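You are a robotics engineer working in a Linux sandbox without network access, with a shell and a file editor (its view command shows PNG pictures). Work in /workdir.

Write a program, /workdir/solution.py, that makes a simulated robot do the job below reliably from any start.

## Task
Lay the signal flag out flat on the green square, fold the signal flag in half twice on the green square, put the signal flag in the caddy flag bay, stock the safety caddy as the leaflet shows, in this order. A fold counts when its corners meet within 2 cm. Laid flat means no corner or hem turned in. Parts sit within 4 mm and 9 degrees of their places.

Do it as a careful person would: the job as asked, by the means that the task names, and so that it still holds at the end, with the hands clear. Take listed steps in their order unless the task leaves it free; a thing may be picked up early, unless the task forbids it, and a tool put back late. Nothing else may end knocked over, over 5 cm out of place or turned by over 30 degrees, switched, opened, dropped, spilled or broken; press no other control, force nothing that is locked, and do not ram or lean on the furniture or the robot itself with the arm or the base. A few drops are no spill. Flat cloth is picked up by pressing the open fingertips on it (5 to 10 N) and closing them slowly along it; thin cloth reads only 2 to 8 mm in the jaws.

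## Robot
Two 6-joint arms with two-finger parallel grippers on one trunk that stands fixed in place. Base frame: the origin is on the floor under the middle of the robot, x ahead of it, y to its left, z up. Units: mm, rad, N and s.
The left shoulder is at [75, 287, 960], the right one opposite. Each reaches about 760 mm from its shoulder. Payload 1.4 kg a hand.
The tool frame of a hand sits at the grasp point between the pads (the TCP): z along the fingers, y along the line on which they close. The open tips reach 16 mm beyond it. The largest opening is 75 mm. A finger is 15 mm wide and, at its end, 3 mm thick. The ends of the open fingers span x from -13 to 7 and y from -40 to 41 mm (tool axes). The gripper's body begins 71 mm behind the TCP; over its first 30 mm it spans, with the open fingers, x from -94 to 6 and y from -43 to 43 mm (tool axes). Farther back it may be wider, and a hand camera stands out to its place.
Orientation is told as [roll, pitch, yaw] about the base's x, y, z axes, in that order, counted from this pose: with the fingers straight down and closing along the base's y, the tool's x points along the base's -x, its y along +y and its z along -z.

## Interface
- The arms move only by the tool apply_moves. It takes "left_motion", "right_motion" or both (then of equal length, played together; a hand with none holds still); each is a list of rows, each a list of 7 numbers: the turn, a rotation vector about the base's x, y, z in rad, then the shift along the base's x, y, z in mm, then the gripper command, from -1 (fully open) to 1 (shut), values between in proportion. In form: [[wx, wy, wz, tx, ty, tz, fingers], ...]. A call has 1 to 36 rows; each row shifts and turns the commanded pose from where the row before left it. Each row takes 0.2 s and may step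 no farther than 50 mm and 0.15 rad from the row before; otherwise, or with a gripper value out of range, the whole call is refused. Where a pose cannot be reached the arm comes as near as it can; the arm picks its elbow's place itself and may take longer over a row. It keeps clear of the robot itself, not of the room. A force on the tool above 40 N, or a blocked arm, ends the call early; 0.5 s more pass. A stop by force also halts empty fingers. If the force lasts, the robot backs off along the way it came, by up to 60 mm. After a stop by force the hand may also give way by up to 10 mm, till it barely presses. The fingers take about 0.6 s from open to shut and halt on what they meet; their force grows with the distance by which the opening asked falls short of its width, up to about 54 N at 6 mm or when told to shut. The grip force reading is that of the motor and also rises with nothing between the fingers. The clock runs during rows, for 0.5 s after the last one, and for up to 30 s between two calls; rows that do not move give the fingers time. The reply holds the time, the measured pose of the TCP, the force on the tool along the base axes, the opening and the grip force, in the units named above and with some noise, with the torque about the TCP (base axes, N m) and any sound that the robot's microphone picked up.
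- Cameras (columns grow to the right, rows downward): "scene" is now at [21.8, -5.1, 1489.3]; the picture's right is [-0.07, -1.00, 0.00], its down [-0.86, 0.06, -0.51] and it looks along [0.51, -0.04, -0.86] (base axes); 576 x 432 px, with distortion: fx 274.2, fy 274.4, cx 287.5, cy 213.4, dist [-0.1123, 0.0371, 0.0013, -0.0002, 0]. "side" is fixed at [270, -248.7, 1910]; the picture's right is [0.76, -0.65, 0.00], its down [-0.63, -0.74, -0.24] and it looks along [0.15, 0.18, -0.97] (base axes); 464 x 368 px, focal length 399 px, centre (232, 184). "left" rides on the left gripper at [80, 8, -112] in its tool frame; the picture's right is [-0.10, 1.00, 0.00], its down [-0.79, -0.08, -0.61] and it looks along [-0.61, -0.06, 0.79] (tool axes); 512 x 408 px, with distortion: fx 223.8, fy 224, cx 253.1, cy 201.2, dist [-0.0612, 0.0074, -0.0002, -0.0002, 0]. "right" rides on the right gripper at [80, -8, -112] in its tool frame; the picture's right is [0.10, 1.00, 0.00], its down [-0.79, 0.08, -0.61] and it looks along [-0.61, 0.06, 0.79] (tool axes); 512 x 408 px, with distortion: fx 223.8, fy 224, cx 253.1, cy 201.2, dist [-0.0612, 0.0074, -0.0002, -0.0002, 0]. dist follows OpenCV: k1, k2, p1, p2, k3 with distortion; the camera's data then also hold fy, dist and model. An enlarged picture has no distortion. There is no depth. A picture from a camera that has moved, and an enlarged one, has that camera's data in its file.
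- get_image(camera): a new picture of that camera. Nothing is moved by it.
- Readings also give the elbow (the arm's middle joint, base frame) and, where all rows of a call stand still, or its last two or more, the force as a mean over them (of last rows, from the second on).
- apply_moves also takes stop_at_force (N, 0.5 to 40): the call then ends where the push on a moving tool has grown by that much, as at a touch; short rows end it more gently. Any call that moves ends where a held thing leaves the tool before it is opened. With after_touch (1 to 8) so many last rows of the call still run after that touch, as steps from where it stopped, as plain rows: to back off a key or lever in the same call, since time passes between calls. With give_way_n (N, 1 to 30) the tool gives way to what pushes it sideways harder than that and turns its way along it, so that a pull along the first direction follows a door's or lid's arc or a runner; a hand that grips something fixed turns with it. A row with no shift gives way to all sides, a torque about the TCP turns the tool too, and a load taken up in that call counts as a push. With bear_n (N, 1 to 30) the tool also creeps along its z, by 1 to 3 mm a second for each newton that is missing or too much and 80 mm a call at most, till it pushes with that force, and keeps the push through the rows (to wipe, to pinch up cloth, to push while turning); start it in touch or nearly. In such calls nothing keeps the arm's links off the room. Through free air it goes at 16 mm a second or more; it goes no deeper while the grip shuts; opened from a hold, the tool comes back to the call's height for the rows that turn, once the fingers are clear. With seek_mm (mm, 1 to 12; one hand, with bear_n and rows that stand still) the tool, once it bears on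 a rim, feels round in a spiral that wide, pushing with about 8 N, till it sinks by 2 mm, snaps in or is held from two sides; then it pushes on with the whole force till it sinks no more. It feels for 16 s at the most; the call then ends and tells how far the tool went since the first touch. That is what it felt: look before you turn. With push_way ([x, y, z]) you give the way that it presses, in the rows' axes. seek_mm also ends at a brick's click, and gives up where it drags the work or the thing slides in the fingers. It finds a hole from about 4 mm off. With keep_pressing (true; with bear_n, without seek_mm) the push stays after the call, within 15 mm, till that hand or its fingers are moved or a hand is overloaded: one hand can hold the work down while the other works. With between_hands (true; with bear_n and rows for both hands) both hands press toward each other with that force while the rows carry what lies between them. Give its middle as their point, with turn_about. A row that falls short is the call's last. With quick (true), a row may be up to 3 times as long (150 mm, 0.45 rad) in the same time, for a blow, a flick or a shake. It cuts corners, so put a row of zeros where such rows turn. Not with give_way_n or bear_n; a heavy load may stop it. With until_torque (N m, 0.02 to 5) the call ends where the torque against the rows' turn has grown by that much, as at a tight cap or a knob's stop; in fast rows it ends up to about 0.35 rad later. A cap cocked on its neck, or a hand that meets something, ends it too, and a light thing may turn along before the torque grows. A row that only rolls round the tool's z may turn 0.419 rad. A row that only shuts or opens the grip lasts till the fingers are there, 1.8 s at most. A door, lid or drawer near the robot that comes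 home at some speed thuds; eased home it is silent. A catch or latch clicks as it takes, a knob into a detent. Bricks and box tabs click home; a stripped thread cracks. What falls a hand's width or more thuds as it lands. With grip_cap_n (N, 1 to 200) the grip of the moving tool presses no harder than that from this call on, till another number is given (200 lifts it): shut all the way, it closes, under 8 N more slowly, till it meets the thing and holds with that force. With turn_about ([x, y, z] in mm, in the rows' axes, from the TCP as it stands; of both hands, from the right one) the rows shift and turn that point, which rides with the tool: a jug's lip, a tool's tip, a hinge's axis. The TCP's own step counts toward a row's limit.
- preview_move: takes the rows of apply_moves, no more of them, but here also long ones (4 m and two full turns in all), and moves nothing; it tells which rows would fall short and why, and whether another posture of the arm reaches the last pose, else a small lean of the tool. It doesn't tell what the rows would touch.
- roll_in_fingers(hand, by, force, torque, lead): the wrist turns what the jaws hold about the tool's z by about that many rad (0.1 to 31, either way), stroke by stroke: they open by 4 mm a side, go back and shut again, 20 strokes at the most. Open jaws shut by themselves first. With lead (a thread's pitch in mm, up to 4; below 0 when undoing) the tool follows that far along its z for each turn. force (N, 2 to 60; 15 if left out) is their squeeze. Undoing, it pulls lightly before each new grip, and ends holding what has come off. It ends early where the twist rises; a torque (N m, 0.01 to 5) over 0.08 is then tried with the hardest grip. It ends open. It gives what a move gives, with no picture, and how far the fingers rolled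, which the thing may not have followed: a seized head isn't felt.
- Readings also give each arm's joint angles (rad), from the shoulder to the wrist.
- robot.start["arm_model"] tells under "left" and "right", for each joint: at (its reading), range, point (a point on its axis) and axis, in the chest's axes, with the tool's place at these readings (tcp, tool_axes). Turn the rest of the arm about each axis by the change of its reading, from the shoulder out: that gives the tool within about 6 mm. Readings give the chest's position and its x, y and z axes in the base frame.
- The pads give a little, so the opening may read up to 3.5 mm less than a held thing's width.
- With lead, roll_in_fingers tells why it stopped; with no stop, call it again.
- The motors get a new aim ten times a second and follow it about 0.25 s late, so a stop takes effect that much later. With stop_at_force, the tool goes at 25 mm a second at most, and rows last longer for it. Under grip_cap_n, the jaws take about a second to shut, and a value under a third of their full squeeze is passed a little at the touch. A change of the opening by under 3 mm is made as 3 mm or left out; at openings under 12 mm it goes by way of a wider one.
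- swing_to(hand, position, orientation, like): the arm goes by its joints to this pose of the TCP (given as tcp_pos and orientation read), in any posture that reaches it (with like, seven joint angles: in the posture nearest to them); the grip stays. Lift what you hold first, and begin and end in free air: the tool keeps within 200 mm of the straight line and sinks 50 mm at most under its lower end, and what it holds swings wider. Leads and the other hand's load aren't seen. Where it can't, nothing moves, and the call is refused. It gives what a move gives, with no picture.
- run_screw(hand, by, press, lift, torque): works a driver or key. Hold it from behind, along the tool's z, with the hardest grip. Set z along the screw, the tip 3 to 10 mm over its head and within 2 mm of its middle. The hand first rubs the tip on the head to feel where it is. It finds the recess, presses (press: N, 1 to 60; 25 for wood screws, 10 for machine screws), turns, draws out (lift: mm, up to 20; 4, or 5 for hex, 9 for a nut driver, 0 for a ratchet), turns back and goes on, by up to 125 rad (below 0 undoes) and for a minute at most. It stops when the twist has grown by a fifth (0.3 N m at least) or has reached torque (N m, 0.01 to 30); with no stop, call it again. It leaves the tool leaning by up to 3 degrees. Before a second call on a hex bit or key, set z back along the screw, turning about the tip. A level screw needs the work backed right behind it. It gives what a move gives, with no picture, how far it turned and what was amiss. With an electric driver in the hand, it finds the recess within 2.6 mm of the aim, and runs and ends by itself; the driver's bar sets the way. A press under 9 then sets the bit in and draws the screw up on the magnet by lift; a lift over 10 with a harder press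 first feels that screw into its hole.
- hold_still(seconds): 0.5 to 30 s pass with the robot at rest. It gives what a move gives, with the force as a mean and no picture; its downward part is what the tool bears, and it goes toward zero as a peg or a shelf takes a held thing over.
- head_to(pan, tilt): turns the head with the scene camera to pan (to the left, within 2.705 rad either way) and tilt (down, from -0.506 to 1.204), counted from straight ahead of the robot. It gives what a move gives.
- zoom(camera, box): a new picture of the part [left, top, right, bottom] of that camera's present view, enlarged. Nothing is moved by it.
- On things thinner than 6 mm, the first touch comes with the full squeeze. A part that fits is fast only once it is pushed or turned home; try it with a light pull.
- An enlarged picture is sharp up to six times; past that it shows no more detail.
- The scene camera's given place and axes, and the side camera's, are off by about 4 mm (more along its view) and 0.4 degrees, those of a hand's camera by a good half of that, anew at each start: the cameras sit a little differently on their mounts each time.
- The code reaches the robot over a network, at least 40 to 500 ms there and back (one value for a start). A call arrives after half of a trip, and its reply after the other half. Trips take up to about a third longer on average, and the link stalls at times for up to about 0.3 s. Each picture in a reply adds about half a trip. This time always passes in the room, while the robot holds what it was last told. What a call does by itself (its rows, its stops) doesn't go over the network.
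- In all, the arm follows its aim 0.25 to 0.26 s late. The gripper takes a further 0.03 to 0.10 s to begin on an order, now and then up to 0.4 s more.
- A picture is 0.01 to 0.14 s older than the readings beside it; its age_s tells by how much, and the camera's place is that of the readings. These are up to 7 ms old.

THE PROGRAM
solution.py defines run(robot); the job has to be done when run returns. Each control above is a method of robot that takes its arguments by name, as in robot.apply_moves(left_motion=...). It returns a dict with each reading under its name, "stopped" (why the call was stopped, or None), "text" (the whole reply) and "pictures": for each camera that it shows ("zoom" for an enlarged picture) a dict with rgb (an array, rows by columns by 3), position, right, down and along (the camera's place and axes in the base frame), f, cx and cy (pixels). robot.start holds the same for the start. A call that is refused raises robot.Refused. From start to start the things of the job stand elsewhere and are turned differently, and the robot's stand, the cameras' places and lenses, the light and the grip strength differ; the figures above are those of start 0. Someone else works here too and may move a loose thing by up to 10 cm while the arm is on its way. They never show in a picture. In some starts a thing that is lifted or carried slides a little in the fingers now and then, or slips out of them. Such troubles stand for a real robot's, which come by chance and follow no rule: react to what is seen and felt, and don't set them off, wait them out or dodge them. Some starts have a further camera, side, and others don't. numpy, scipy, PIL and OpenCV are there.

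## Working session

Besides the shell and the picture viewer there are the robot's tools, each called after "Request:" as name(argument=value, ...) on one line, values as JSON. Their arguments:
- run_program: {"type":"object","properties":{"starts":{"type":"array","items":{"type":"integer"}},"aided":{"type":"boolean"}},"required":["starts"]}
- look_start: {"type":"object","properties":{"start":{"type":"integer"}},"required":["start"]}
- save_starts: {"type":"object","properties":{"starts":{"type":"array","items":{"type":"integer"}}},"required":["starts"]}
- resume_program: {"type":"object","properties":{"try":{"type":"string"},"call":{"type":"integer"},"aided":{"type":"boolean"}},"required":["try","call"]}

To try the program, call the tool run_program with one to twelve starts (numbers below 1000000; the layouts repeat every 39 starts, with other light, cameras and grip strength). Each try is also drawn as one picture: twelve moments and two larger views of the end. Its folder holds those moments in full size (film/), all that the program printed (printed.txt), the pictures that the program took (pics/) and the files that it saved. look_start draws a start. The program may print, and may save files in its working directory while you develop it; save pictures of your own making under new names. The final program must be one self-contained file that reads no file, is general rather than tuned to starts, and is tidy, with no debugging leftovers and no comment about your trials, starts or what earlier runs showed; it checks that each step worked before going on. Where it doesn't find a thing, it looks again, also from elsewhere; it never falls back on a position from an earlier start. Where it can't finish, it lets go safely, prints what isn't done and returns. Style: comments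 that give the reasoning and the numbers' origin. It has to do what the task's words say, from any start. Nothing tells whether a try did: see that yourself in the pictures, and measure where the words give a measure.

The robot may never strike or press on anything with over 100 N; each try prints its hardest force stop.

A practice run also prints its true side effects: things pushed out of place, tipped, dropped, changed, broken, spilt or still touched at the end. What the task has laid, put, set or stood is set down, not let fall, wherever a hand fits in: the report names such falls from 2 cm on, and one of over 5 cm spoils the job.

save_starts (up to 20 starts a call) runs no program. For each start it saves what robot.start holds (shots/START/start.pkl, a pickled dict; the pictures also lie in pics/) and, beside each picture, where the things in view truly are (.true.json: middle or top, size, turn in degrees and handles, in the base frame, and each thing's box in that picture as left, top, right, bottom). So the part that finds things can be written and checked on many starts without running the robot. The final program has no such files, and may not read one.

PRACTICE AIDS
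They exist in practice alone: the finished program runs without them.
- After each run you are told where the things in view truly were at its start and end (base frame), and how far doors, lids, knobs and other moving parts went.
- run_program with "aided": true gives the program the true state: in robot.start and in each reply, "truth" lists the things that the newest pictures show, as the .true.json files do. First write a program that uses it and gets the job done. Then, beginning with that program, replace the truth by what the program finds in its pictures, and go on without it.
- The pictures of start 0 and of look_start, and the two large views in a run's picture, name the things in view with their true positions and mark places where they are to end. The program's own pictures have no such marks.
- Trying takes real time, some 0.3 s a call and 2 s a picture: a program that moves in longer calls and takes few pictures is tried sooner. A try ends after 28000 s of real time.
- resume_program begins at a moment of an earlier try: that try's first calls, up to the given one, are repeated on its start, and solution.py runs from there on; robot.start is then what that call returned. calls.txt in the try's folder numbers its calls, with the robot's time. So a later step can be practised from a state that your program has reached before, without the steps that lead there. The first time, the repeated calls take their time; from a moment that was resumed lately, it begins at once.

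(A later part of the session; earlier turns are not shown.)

View /workdir/v/m.png

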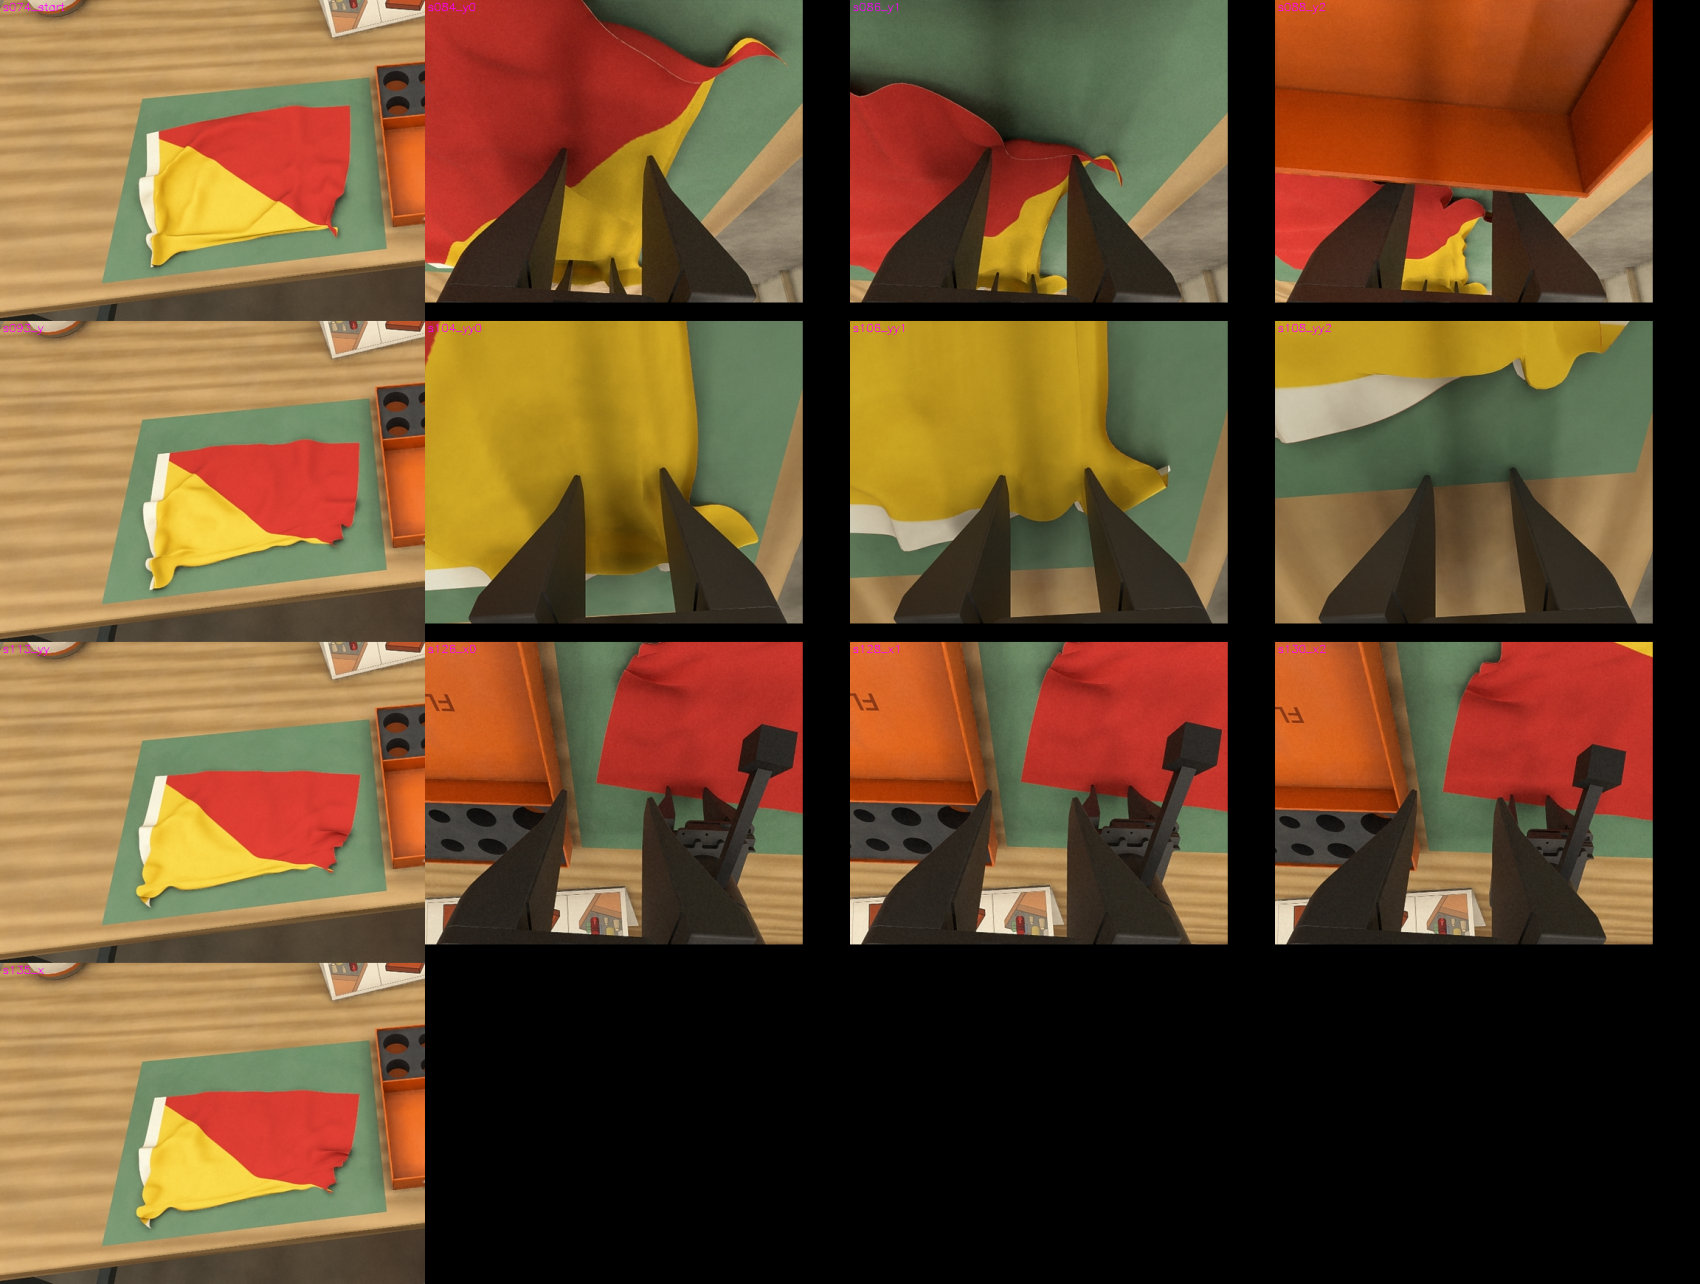

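```bash
cd /workdir; ls; wc -l src/* dev/*; cat src/00_head.py src/10_geometry.py
```

```text
__pycache__
dev
pics
runs
shots
solution.py
src
start0
tools
v
   37 src/00_head.py
  280 src/10_geometry.py
  274 src/20_arm.py
  170 src/30_bench.py
   26 dev/base.py
   21 dev/cam0.py
   54 dev/cloth.py
   59 dev/devhead.py
   32 dev/e1.py
   11 dev/e10.py
    6 dev/e11.py
   11 dev/e12.py
   11 dev/e13.py
   12 dev/e14.py
   11 dev/e15.py
   15 dev/e16.py
   27 dev/e2.py
   12 dev/e3.py
   13 dev/e4.py
    5 dev/e5.py
   16 dev/e6.py
   12 dev/e7.py
   13 dev/e8.py
   12 dev/e9.py
   39 dev/kin0.py
    1 dev/n.py
   92 dev/pnp0.py
 1272 total
"""Flatten and fold the signal flag, stow it, and stock the safety caddy."""
import copy
import math

import cv2
import numpy as np
from scipy import ndimage
from scipy.optimize import least_squares
from scipy.spatial.transform import Rotation

# ---------------------------------------------------------------------------
# The things of the job. Lengths are in mm and were measured in enlarged
# pictures. Where the things stand is always found anew.
# ---------------------------------------------------------------------------
TABLE = 740.0                    # height of the bench top
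SQUARE = (360.0, 440.0)          # green square: depth, width
# The caddy's own x points from the flag bay to the foam, its y to the left.
CADDY = (320.0, 234.0)
RIM, FOAM, FLOOR = 40.0, 34.0, 4.0   # heights over the bench
BAY_MIDDLE, BAY = (-63.0, 0.0), (184.0, 224.0)
HOLES = {                        # x, y, radius; who goes where is the leaflet's "from above"
    "signal horn": (122.2, 80.0, 24.5),
    "flashlight": (122.2, 18.0, 18.5),
    "spare plug tube": (122.2, -36.1, 14.5),
    "shear pin tube": (122.2, -86.1, 12.5),
    "large bung": (63.2, 83.0, 21.5),
    "medium bung": (63.2, 24.0, 16.5),
    "small bung": (63.2, -26.1, 11.5),
    "patch tub": (63.2, -82.1, 20.0),
}
UP = np.array([0.0, 0.0, 1.0])


class Failed(Exception):
    """A step did not work and cannot be mended."""


# ---------------------------------------------------------------------------
# Geometry and cameras
# ---------------------------------------------------------------------------
def turn(vector):
    """Rotation matrix of a rotation vector."""
    return cv2.Rodrigues(np.asarray(vector, float))[0]


def turn_of(matrix):
    """Rotation vector of a rotation matrix."""
    return Rotation.from_matrix(matrix).as_rotvec()


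def unit(v):
    v = np.asarray(v, float)
    return v / (np.linalg.norm(v, axis=-1, keepdims=True) + 1e-12)


def length(v):
    return float(np.linalg.norm(v))


def wrap(angle, period=2 * math.pi):
    return (angle + period / 2) % period - period / 2


def heading(v):
    return math.atan2(v[1], v[0])


def toward(angle):
    return np.array([math.cos(angle), math.sin(angle)])


def at_height(xy, height):
    """The 3D point(s) at this height over the bench."""
    xy = np.asarray(xy, float)[..., :2]
    return np.concatenate([xy, np.full(xy.shape[:-1] + (1,), TABLE + height)], -1)


def placed(pose, xy):
    """Where points of a thing lie whose pose on the bench is (x, y, yaw)."""
    c, s = math.cos(pose[2]), math.sin(pose[2])
    return np.asarray(xy, float) @ np.array([[c, s], [-s, c]]) + pose[:2]


def local(pose, xy):
    """The inverse of placed()."""
    c, s = math.cos(pose[2]), math.sin(pose[2])
    return (np.asarray(xy, float)[..., :2] - pose[:2]) @ np.array([[c, -s], [s, c]])


def box_corners(size, margin=0.0):
    """Corners of a rectangle, anticlockwise from the far left one."""
    return np.array([[1, 1], [-1, 1], [-1, -1], [1, -1]]) * (np.array(size) / 2 + margin)


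WOOD, ORANGE, GREEN, DARK, RED, YELLOW, PALE, BLUE = range(1, 9)


def colour_classes(rgb):
    """Class of each pixel. Hue (degrees) keeps the things apart in any light:
    red 1-8, orange 17-23, wood 30-41, yellow 44-56, green 84-146, blue about 218."""
    smooth = cv2.GaussianBlur(rgb, (0, 0), 0.9).astype(np.float32) / 255
    hue, sat, val = cv2.split(cv2.cvtColor(smooth, cv2.COLOR_RGB2HSV))
    hue = np.where(hue > 330, hue - 360, hue)
    classes = np.zeros(hue.shape, np.uint8)
    classes[(sat < 0.32) & (val < 0.42)] = DARK
    classes[val < 0.13] = DARK
    classes[(sat < 0.3) & (val >= 0.42)] = PALE
    lit = val > 0.18
    classes[lit & (hue > 26) & (hue < 46) & (sat >= 0.32) & (sat < 0.7)] = WOOD
    classes[lit & (hue > 12) & (hue <= 26) & (sat > 0.55)] = ORANGE
    classes[lit & (hue <= 12) & (sat > 0.5)] = RED
    classes[lit & (hue > 36) & (hue < 64) & (sat > np.interp(hue, [40, 46], [0.7, 0.52]))] = YELLOW
    classes[(val > 0.22) & (hue > 68) & (hue < 175) & (sat > 0.12) & (classes != PALE)] = GREEN
    classes[(hue > 68) & (hue < 175) & (sat > 0.12) & (val >= 0.42) & (val < 0.78)] = GREEN
    classes[lit & (hue > 200) & (hue < 245) & (sat > 0.35)] = BLUE
    return classes


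def sample(image, uv, smooth=True):
    """Values of an image at pixel positions of any shape; 0 outside it."""
    flat = np.clip(uv, -1e4, 1e4).reshape(-1, 2).astype(np.float32)
    count = len(flat)
    flat = np.vstack([flat, np.zeros((-count % 256 + 256, 2), np.float32)])  # remap wants a 2D block
    out = cv2.remap(image, flat.reshape(-1, 256, 2), None,
                    cv2.INTER_LINEAR if smooth else cv2.INTER_NEAREST)
    return out.reshape(len(flat), -1)[:count].reshape(uv.shape[:-1] + image.shape[2:])


class View:
    """A picture with its camera: place p and axes R (columns right, down, along)."""

    def __init__(self, picture):
        self.rgb = np.ascontiguousarray(picture["rgb"])
        self.p = np.array(picture["position"], float)
        axes = np.array([picture["right"], picture["down"], picture["along"]], float).T
        self.R = Rotation.from_matrix(axes).as_matrix()
        self.f = np.array([picture["f"], picture.get("fy", picture["f"])], float)
        self.centre = np.array([picture["cx"], picture["cy"]], float)
        self.dist = np.array(picture.get("dist", np.zeros(5)), float)
        self.size = np.array(self.rgb.shape[1::-1])
        self.classes = colour_classes(self.rgb)
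        self.smooth = cv2.GaussianBlur(self.rgb.astype(np.float32), (0, 0), 0.7)

    def at(self, p, R):
        """The same picture, taken to be from another pose."""
        view = copy.copy(self)
        view.p, view.R = p, R
        return view

    def nudged(self, step):
        """The same picture, its camera turned by step[:3] and shifted by step[3:6]."""
        return self.at(self.p + step[3:6], turn(step[:3]) @ self.R)

    def project(self, points):
        q = (np.asarray(points, float) - self.p) @ self.R
        # Points far off the axis are kept out there: the lens model folds them back.
        depth = np.maximum(q[..., 2], 0.5 * np.hypot(q[..., 0], q[..., 1]) + 1e-6)
        x, y = q[..., 0] / depth, q[..., 1] / depth
        k1, k2, p1, p2, k3 = self.dist
        r = x * x + y * y
        bent = np.stack([x * k + 2 * p1 * x * y + p2 * (r + 2 * x * x),
                         y * k + p1 * (r + 2 * y * y) + 2 * p2 * x * y], -1)
        return bent * self.f + self.centre

    def inside(self, uv, border=0):
        return np.all((uv >= border) & (uv <= self.size - 1 - border), -1)

    def hide(self, polygon):
        """Take a polygon (pixels) out of all measurements."""
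        cv2.fillPoly(self.classes, [np.round(np.clip(polygon, -1e4, 1e4)).astype(np.int32)], 0)


class Plan:
    """A picture redrawn as a map of the level plane at some height; rows run along x."""

    def __init__(self, view, low, high, height, step):
        self.low, self.step = np.array(low, float), step
        self.xy = np.stack(np.meshgrid(np.arange(low[0], high[0], step),
                                       np.arange(low[1], high[1], step), indexing="ij"), -1)
        uv = view.project(at_height(self.xy, height))
        self.rgb = sample(view.smooth, uv)
        self.classes = sample(view.classes, uv, smooth=False)

    def mask(self, *classes):
        return np.isin(self.classes, classes)

    def best_match(self, layers, yaws, reach):
        """The pose (x, y, yaw) and score at which a pattern fits best.
        Each layer is a mask with a function that weighs the pattern's own points."""
        ticks = np.arange(-round(reach / self.step), round(reach / self.step) + 1) * self.step
        grid = np.stack(np.meshgrid(ticks, ticks, indexing="ij"), -1)
        best = (None, -np.inf)
        for yaw in yaws:
            own = local(np.array([0, 0, yaw]), grid)
            score = sum(cv2.filter2D(mask.astype(np.float32), -1, weigh(own).astype(np.float32),
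                                     borderType=cv2.BORDER_CONSTANT) for mask, weigh in layers)
            cell = np.unravel_index(score.argmax(), score.shape)
            if score[cell] * self.step ** 2 > best[1]:
                best = (np.array([*self.xy[cell], yaw]), score[cell] * self.step ** 2)
        return best


def within(own, size, margin=0.0, middle=(0.0, 0.0)):
    """Which points lie in a rectangle."""
    return np.all(np.abs(own - middle) <= np.array(size) / 2 + margin, -1)


# ---------------------------------------------------------------------------
# Fitting outlines to pictures
# ---------------------------------------------------------------------------
class Outline:
    """Points on edges. Each has the edge's direction, the way out of the thing, and
    the colour classes to be met inside and outside (as bit sets)."""

    def __init__(self, points, along, out, inner, outer):
        self.points = np.asarray(points, float)
        self.along, self.out = (np.broadcast_to(v, self.points.shape) for v in (along, out))
        self.inner, self.outer = (
            np.full(len(points), sum(1 << c for c in classes)) for classes in (inner, outer))

    def __add__(self, other):
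        both = copy.copy(self)
        for name, value in vars(self).items():
            setattr(both, name, np.concatenate([value, getattr(other, name)]))
        return both

    def __radd__(self, zero):
        return self


def straight_edge(a, b, inner, outer, count=56):
    """A level edge from a to b with the thing on its left."""
    share = (np.arange(1, count) / count)[:, None]
    along = unit(b - a)
    return Outline(a + share * (b - a), along, np.cross(along, UP), inner, outer)


def square_outline(pose):
    corners = at_height(placed(pose, box_corners(SQUARE)), 0)
    return sum(straight_edge(corners[i - 1], corners[i], [GREEN], [WOOD]) for i in range(4))


def caddy_outline(pose, eye):
    """The rims of the holes, and the caddy's outline as it shows from the eye."""
    angles = np.arange(32) * math.pi / 16
    out = np.c_[np.cos(angles), np.sin(angles), 0 * angles]
    edges = [Outline(at_height(placed(pose, hole[:2]), FOAM) + hole[2] * out, np.cross(UP, out),
                     out, [DARK, ORANGE], [DARK]) for hole in HOLES.values()]
    corners = placed(pose, box_corners(CADDY))
    for i in range(4):
        a, b = corners[i - 1], corners[i]
        # A wall that faces the eye ends at its foot, any other at its rim.
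        faces_eye = np.dot([b[1] - a[1], a[0] - b[0]], eye[:2] - a) > 0
        height = 0 if faces_eye else RIM
        edges.append(straight_edge(at_height(a, height), at_height(b, height), [ORANGE], [WOOD, GREEN]))
    return sum(edges)


def find_edges(view, outline, reach):
    """Look up to reach pixels across each outline point for the edge that it stands for.
    Gives which were found, where (pixels), and the edges' outward normals."""
    uv = view.project(outline.points)
    along = unit(view.project(outline.points + 0.5 * outline.along) - uv)
    normal = np.c_[along[:, 1], -along[:, 0]]
    outward = view.project(outline.points + 0.5 * outline.out) - uv
    normal *= np.where((normal * outward).sum(1) < 0, -1, 1)[:, None]
    offsets = np.arange(-reach - 4, reach + 4.01, 0.5)
    probes = uv[:, None] + normal[:, None] * offsets[:, None]
    profile = sum(sample(view.smooth, probes + k * along[:, None]) for k in (-1.5, 0, 1.5)) / 3
    slope = 2 * np.linalg.norm(ndimage.gaussian_filter1d(profile, 1.5, axis=1, order=1), axis=2)
    bits = 1 << sample(view.classes, probes, smooth=False).astype(int)
    # The colours are read 3 px (6 probes) to either side, clear of the blur.
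    right_colours = ((np.roll(bits, 6, 1) & outline.inner[:, None] > 0)
                     & (np.roll(bits, -6, 1) & outline.outer[:, None] > 0))
    peak = (slope > np.roll(slope, 1, 1)) & (slope >= np.roll(slope, -1, 1)) & (slope > 3.5)
    # Grain makes slopes of up to about 3 levels a pixel; from 12 on an edge is beyond doubt.
    merit = np.where(peak & right_colours & (np.abs(offsets) <= reach),
                     np.minimum(slope, 12) * np.exp(-(offsets / reach) ** 2), 0)
    best = np.clip(merit.argmax(1), 1, len(offsets) - 2)
    a, b, c = (slope[np.arange(len(uv)), best + k] for k in (-1, 0, 1))
    offset = offsets[best] + np.clip(0.25 * (a - c) / np.minimum(a - 2 * b + c, -1e-6), -0.5, 0.5)
    spot = uv + normal * offset[:, None]
    return (merit.max(1) > 0) & view.inside(spot, 4), spot, normal


class Fit:
    """Fits numbers x so that outlines meet the edges in their pictures.
    scene(x) gives a list of (view, outline); spread tells how far from start x may be."""

    PIXEL_NOISE = 0.6   # three times the scatter, as neighbouring points err alike

    def __init__(self, scene, start, spread, reaches=(12, 8, 5, 3, 2)):
        start, spread = np.array(start, float), np.array(spread, float)
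        self.x = start
        for reach in reaches:
            edges = [find_edges(view, outline, reach) for view, outline in scene(self.x)]

            def misses(x):
                return np.concatenate([
                    ((view.project(outline.points[found]) - spot[found]) * normal[found]).sum(1)
                    for (view, outline), (found, spot, normal) in zip(scene(x), edges)])

            for _ in range(3):   # Gauss-Newton; Cauchy weights shut out false edges
                self.miss = misses(self.x)
                slopes = np.array([(misses(self.x + step) - self.miss) * 1e3
                                   for step in np.diag(spread) * 1e-3]).reshape(len(start), -1).T
                weight = 1 / (1 + (self.miss / (0.25 * reach)) ** 2) / self.PIXEL_NOISE ** 2
                firmness = slopes.T @ (slopes * weight[:, None])
                pull = slopes.T @ (weight * self.miss) + (self.x - start) / spread
                self.x = self.x - spread * np.linalg.solve(firmness + np.eye(len(start)), pull)
        self.information = firmness / np.outer(spread, spread)
        self.doubt = spread * np.sqrt(np.diag(np.linalg.inv(firmness + np.eye(len(start)))))
        self.found = np.concatenate([found for found, _, _ in edges])
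        self.agreeing = int((np.abs(self.miss) < 1.0).sum())
```

```bash
cd /workdir; cat src/20_arm.py
```

```text
# ---------------------------------------------------------------------------
# The arms
# ---------------------------------------------------------------------------
# Links and joint ranges as robot.start["arm_model"] gives them. The angles used here are
# azimuth, shoulder, elbow, wrist pitch, wrist roll and spin, all 0 with the upper arm
# upright, the forearm level and the fingers straight down.
ARM_BASE = {"left": np.array([60.0, 300.0, 960.0]), "right": np.array([60.0, -300.0, 960.0])}
LINKS = np.array([[20.0, 0, 0], [0, 0, 264.0], [245.0, 0, 60.0], [0, 0, -74.0], [-44.0, 0, -166.3]])
JOINT_LOW = np.array([-2.5, -1.536, -1.33, -3.107, -1.536, -2.059])   # -1.33: elbow straight
JOINT_HIGH = np.array([2.5, 2.059, 1.483, -0.035, 1.536, 2.059])
FINGERS_DOWN = np.diag([-1.0, 1.0, -1.0])
FULL_GAP = 75.0
TIP_IN_TOOL = np.array([-3.0, 0.0, 16.0])     # midway between the fingertips


def tool_axes(yaw, tilt=0.0, spin=0.0):
    """Fingers down, leaned forward by tilt along the heading yaw, and spun about their axis."""
    return turn([0, 0, yaw]) @ turn([0, -tilt, 0]) @ turn([0, 0, spin]) @ FINGERS_DOWN


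def chain(side, q):
    """Places of shoulder, elbow, the two wrist joints and the TCP, and the tool's axes."""
    turns = [[0, 0, q[0]], [0, q[1], 0], [0, q[2], 0], [0, q[3], 0]]
    p, R, points = ARM_BASE[side], np.eye(3), []
    for step, link in zip([*map(turn, turns), turn([q[4], 0, 0]) @ turn([0, 0, q[5]])], LINKS):
        R = R @ step
        p = p + R @ link
        points.append(p)
    return np.array(points), R @ FINGERS_DOWN


def joint_angles(side, p, R):
    """Elbow-up angles for a TCP pose; the elbow is left straight where it is out of reach."""
    wrist = p - R @ FINGERS_DOWN @ LINKS[4] - ARM_BASE[side]
    azimuth = heading(wrist)
    m = turn([0, 0, -azimuth]) @ R @ FINGERS_DOWN
    pitch, roll = math.atan2(m[0, 2], m[2, 2]), -math.asin(np.clip(m[1, 2], -1, 1))
    spin = math.atan2(m[1, 0], m[1, 1])
    out = math.hypot(*wrist[:2]) - LINKS[0, 0] - LINKS[3, 2] * math.sin(pitch)
    rise = wrist[2] - LINKS[3, 2] * math.cos(pitch)
    upper, fore, span = LINKS[1, 2], length(LINKS[2]), math.hypot(out, rise)
    at_shoulder = math.acos(np.clip((upper ** 2 + span ** 2 - fore ** 2) / (2 * upper * span), -1, 1))
    at_elbow = math.acos(np.clip((upper ** 2 + fore ** 2 - span ** 2) / (2 * upper * fore), -1, 1))
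    shoulder = math.atan2(out, rise) - at_shoulder
    elbow = math.pi / 2 + math.atan2(LINKS[2, 2], LINKS[2, 0]) - at_elbow
    return np.array([azimuth, shoulder, elbow, pitch - shoulder - elbow, roll, spin])


class Calibration:
    """How the true pose of a hand differs from its reading, learnt from its camera.

    The 21 numbers: zero errors of the six joints, sag of the three that bear weight, and a
    turn and shift each at the tool and at the arm's base."""

    SPREAD = np.r_[[0.015] * 3, [0.06] * 3, [0.002, 0.003, 0.012],
                   [0.015] * 3, [5.0] * 3, [0.006] * 3, [18.0] * 3]
    # Play in the joints: how well a pose repeats (rad, mm).
    PLAY = np.r_[[0.003] * 3, [0.8] * 3]

    def __init__(self, side):
        self.side, self.x, self.sightings = side, np.zeros(21), []

    def posture(self, p, R):
        """What the model needs of a reading: joint angles, levers of the weight, pose."""
        q = joint_angles(self.side, p, R)
        points, axes = chain(self.side, q)
        out = (points - points[0])[:, :2] @ toward(q[0]) / 100
        hand = 0.7 * out[3] + 0.3 * out[4]      # about where the hand's weight acts
        levers = np.array([1.1 * out[1] + 0.6 * out[2] + 1.5 * hand,
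                           0.6 * (out[2] - out[1]) + 1.5 * (hand - out[1]), 1.5 * (hand - out[2])])
        return q, levers, p - points[4], turn(turn_of(R @ axes.T))

    def predict(self, x, posture):
        q, levers, rest_p, rest_R = posture
        points, R = chain(self.side, q + x[:6] + np.r_[0, x[6:9] * levers, 0, 0])
        p, R = points[4] + rest_p + R @ x[12:15], rest_R @ R @ turn(x[9:12])
        base, lean = ARM_BASE[self.side], turn(x[15:18])
        return base + lean @ (p - base) + x[18:], lean @ R

    def true(self, p, R):
        return self.predict(self.x, self.posture(p, R))

    def reading(self, p, R):
        """The reading at which the hand truly has this pose."""
        read_p, read_R = p, turn(turn_of(R))
        for _ in range(4):
            got_p, got_R = self.true(read_p, read_R)
            read_p, read_R = read_p + p - got_p, turn(turn_of(R @ got_R.T)) @ read_R
        return read_p, read_R

    def learn(self, read, true, information):
        """Add a sighting: the reading, the true pose, and how firmly the picture fixed that
        pose (information matrix of a turn about the TCP and a shift)."""
        softened = information - information @ np.linalg.solve(
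            information + np.diag(self.PLAY ** -2), information)
        values, vectors = np.linalg.eigh(softened)
        weights = (vectors * np.sqrt(np.maximum(values, 0))).T
        self.sightings = self.sightings[-59:] + [(self.posture(*read), true, weights)]

        def misses(scaled):
            rows = [scaled]
            for posture, (true_p, true_R), weights in self.sightings:
                p, R = self.predict(scaled * self.SPREAD, posture)
                rows.append(weights @ np.r_[cv2.Rodrigues(R @ true_R.T)[0].ravel(), p - true_p])
            return np.concatenate(rows)

        self.x = self.SPREAD * least_squares(misses, self.x / self.SPREAD, loss="soft_l1",
                                             f_scale=2.5, max_nfev=6).x


class Arm:
    """One arm. Poses passed in and out are true poses; readings stay inside."""

    def __init__(self, robot, side):
        self.robot, self.side = robot, side
        self.calibration = Calibration(side)
        self.note(robot.start)
        self.aim = self.read            # the commanded pose, which rows go on from
        self.opening = self.gap
        self.lens = View(robot.start["pictures"][side])
        self.mount = self.read[1].T @ (self.lens.p - self.read[0]), self.read[1].T @ self.lens.R

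    def note(self, reply):
        def value(name):
            return np.array(reply[f"{self.side}_{name}"], float)

        axes = Rotation.from_euler("xyz", value("orientation")).as_matrix() @ FINGERS_DOWN
        self.read = value("tcp_pos"), axes
        self.gap, self.force = float(value("finger_gap")), value("wrist_force")
        self.torque = value("ft_torque")
        if f"{self.side}_mean force" in reply:
            self.force = value("mean force")

    @property
    def pose(self):
        return self.calibration.true(*self.read)

    @property
    def aimed(self):
        return self.calibration.true(*self.aim)

    def azimuth(self, p):
        return heading(p[:2] - ARM_BASE[self.side][:2])

    def slack(self, p, R):
        """How far (rad) the joints stay from their limits at a pose; not over 0 if out of reach."""
        q = joint_angles(self.side, *self.calibration.reading(p, R))
        room = np.minimum(q - JOINT_LOW, JOINT_HIGH - q)
        # A straightening elbow loses reach and stiffness long before its limit.
        return float(min(room.min(), 0.3 * (q[2] - JOINT_LOW[2])))

    def leaned(self, p, R, pivot=TIP_IN_TOOL, slack=0.1):
        """The pose itself if it is well in reach. Else the tool leans forward about a point
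        of its own, just far enough: that brings the wrist nearer and unbends it."""
        azimuth = self.azimuth(p)
        axis = np.array([math.sin(azimuth), -math.cos(azimuth), 0])
        best = (-np.inf, p, R)
        for angle in np.radians(np.arange(0, 80, 1.5)):
            axes = turn(axis * angle) @ R
            spot = p + (R - axes) @ pivot
            room = self.slack(spot, axes)
            if room > best[0]:
                best = (room, spot, axes)
            if room > slack:
                break
        return best[1:]

    def rows(self, poses, openings):
        """Rows that take the commanded pose through these readings."""
        rows = []
        for (p, R), opening in zip(poses, openings):
            fingers = float(np.clip(1 - 2 * opening / FULL_GAP, -1, 1))
            rows.append([*map(float, turn_of(R @ self.aim[1].T)), *map(float, p - self.aim[0]), fingers])
            self.aim, self.opening = (p, R), opening
        return rows

    def play(self, poses, openings=None, **options):
        return play({self: (poses, openings or [self.opening] * len(poses))}, **options)

    def follow(self, way, opening=None, **options):
        return follow({self: way}, openings=None if opening is None else {self: opening}, **options)

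    def go(self, p, R, **options):
        return self.follow([(np.asarray(p, float), R)], **options)

    def shift(self, by, step=10.0, rest=0, **options):
        """Shift the command in a straight line."""
        count = max(1, math.ceil(length(by) / step))
        poses = [(self.aim[0] + np.asarray(by, float) * k / count, self.aim[1]) for k in range(1, count + 1)]
        return self.play(poses + poses[-1:] * rest, **options)

    def fingers(self, opening, rows=4, rest=2, **options):
        openings = list(np.linspace(self.opening, opening, rows + 1)[1:]) + [opening] * rest
        return self.play([self.aim] * len(openings), openings, **options)

    def rest(self, seconds=0.5):
        self.note(self.robot.hold_still(seconds=seconds))

    @property
    def tip(self):
        p, R = self.pose
        return p + R @ TIP_IN_TOOL

    def resume_from_reading(self):
        """In free air, after a call that moved the command by itself."""
        self.aim = self.read[0], self.aim[1]

    def settle(self, p, R, tolerance=1.5, tries=3):
        """Friction leaves the hand up to 4 mm from its command: steer that out."""
        goal_p, goal_R = self.calibration.reading(np.asarray(p, float), R)
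        for _ in range(tries):
            off, twist = goal_p - self.read[0], turn_of(goal_R @ self.read[1].T)
            if length(off) < tolerance and length(twist) < 0.02:
                break
            off, twist = off * min(1, 15 / (length(off) + 1e-9)), np.clip(twist, -0.05, 0.05)
            self.play([(self.aim[0] + 0.8 * off, turn(0.6 * twist) @ self.aim[1])] * 3)

    def camera_pose(self, p, R):
        return p + R @ self.mount[0], R @ self.mount[1]

    def hand_pose(self, view):
        R = view.R @ self.mount[1].T
        return view.p - R @ self.mount[0], R


def play(plans, **options):
    """Run arms through readings and openings, row by row. Gives why they stopped early, or None."""
    robot = next(iter(plans)).robot
    for first in range(0, len(next(iter(plans.values()))[0]), 36):
        part = slice(first, first + 36)
        motions = {f"{arm.side}_motion": arm.rows(poses[part], openings[part])
                   for arm, (poses, openings) in plans.items()}
        reply = robot.apply_moves(**motions, **options)
        why = reply["stopped"] or ("out of reach" if "out of reach" in reply["text"] else None)
        for arm, (poses, _) in plans.items():
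            arm.note(reply)
            if why:
                # The command now lies about as far along the rows as the tool got.
                _, R = min(poses[part], key=lambda pose: length(pose[0] - arm.read[0]))
                arm.aim = arm.read[0], R if length(turn_of(R @ arm.read[1].T)) < 0.04 else arm.read[1]
        if why:
            LOG("STOPPED", why)
            return why
    return None


def between(a, b, share):
    """The pose at a share of the straight way from pose a to pose b."""
    return a[0] + (b[0] - a[0]) * share, turn(turn_of(b[1] @ a[1].T) * share) @ a[1]


def follow(ways, step=40.0, openings=None, rest=0, **options):
    """Take arms together through equally many true poses, at most step mm a row, leaning a
    tool where it would be out of reach; then stand still for some rows."""
    def divide(a, b, step):
        # A row may turn 0.15 rad; slow moves turn more slowly too.
        count = max(max(length(b[arm][0] - a[arm][0]) / step,
                        length(turn_of(b[arm][1] @ a[arm][1].T)) / min(0.14, step / 120)) for arm in a)
        count = max(1, math.ceil(count))
        return [{arm: between(a[arm], b[arm], k / count) for arm in a} for k in range(1, count + 1)]

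    at, last, rows = {arm: arm.aimed for arm in ways}, {arm: arm.aim for arm in ways}, []
    for poses in zip(*ways.values()):
        goal = dict(zip(ways, poses))
        for row in divide(at, goal, step):
            readings = {arm: arm.calibration.reading(*arm.leaned(*row[arm], slack=0.07)) for arm in ways}
            rows += divide(last, readings, min(49.0, 1.5 * step))
            last = readings
        at = goal
    rows += rows[-1:] * rest
    return play({arm: ([row[arm] for row in rows], [(openings or {}).get(arm, arm.opening)] * len(rows))
                 for arm in ways}, **options)
```

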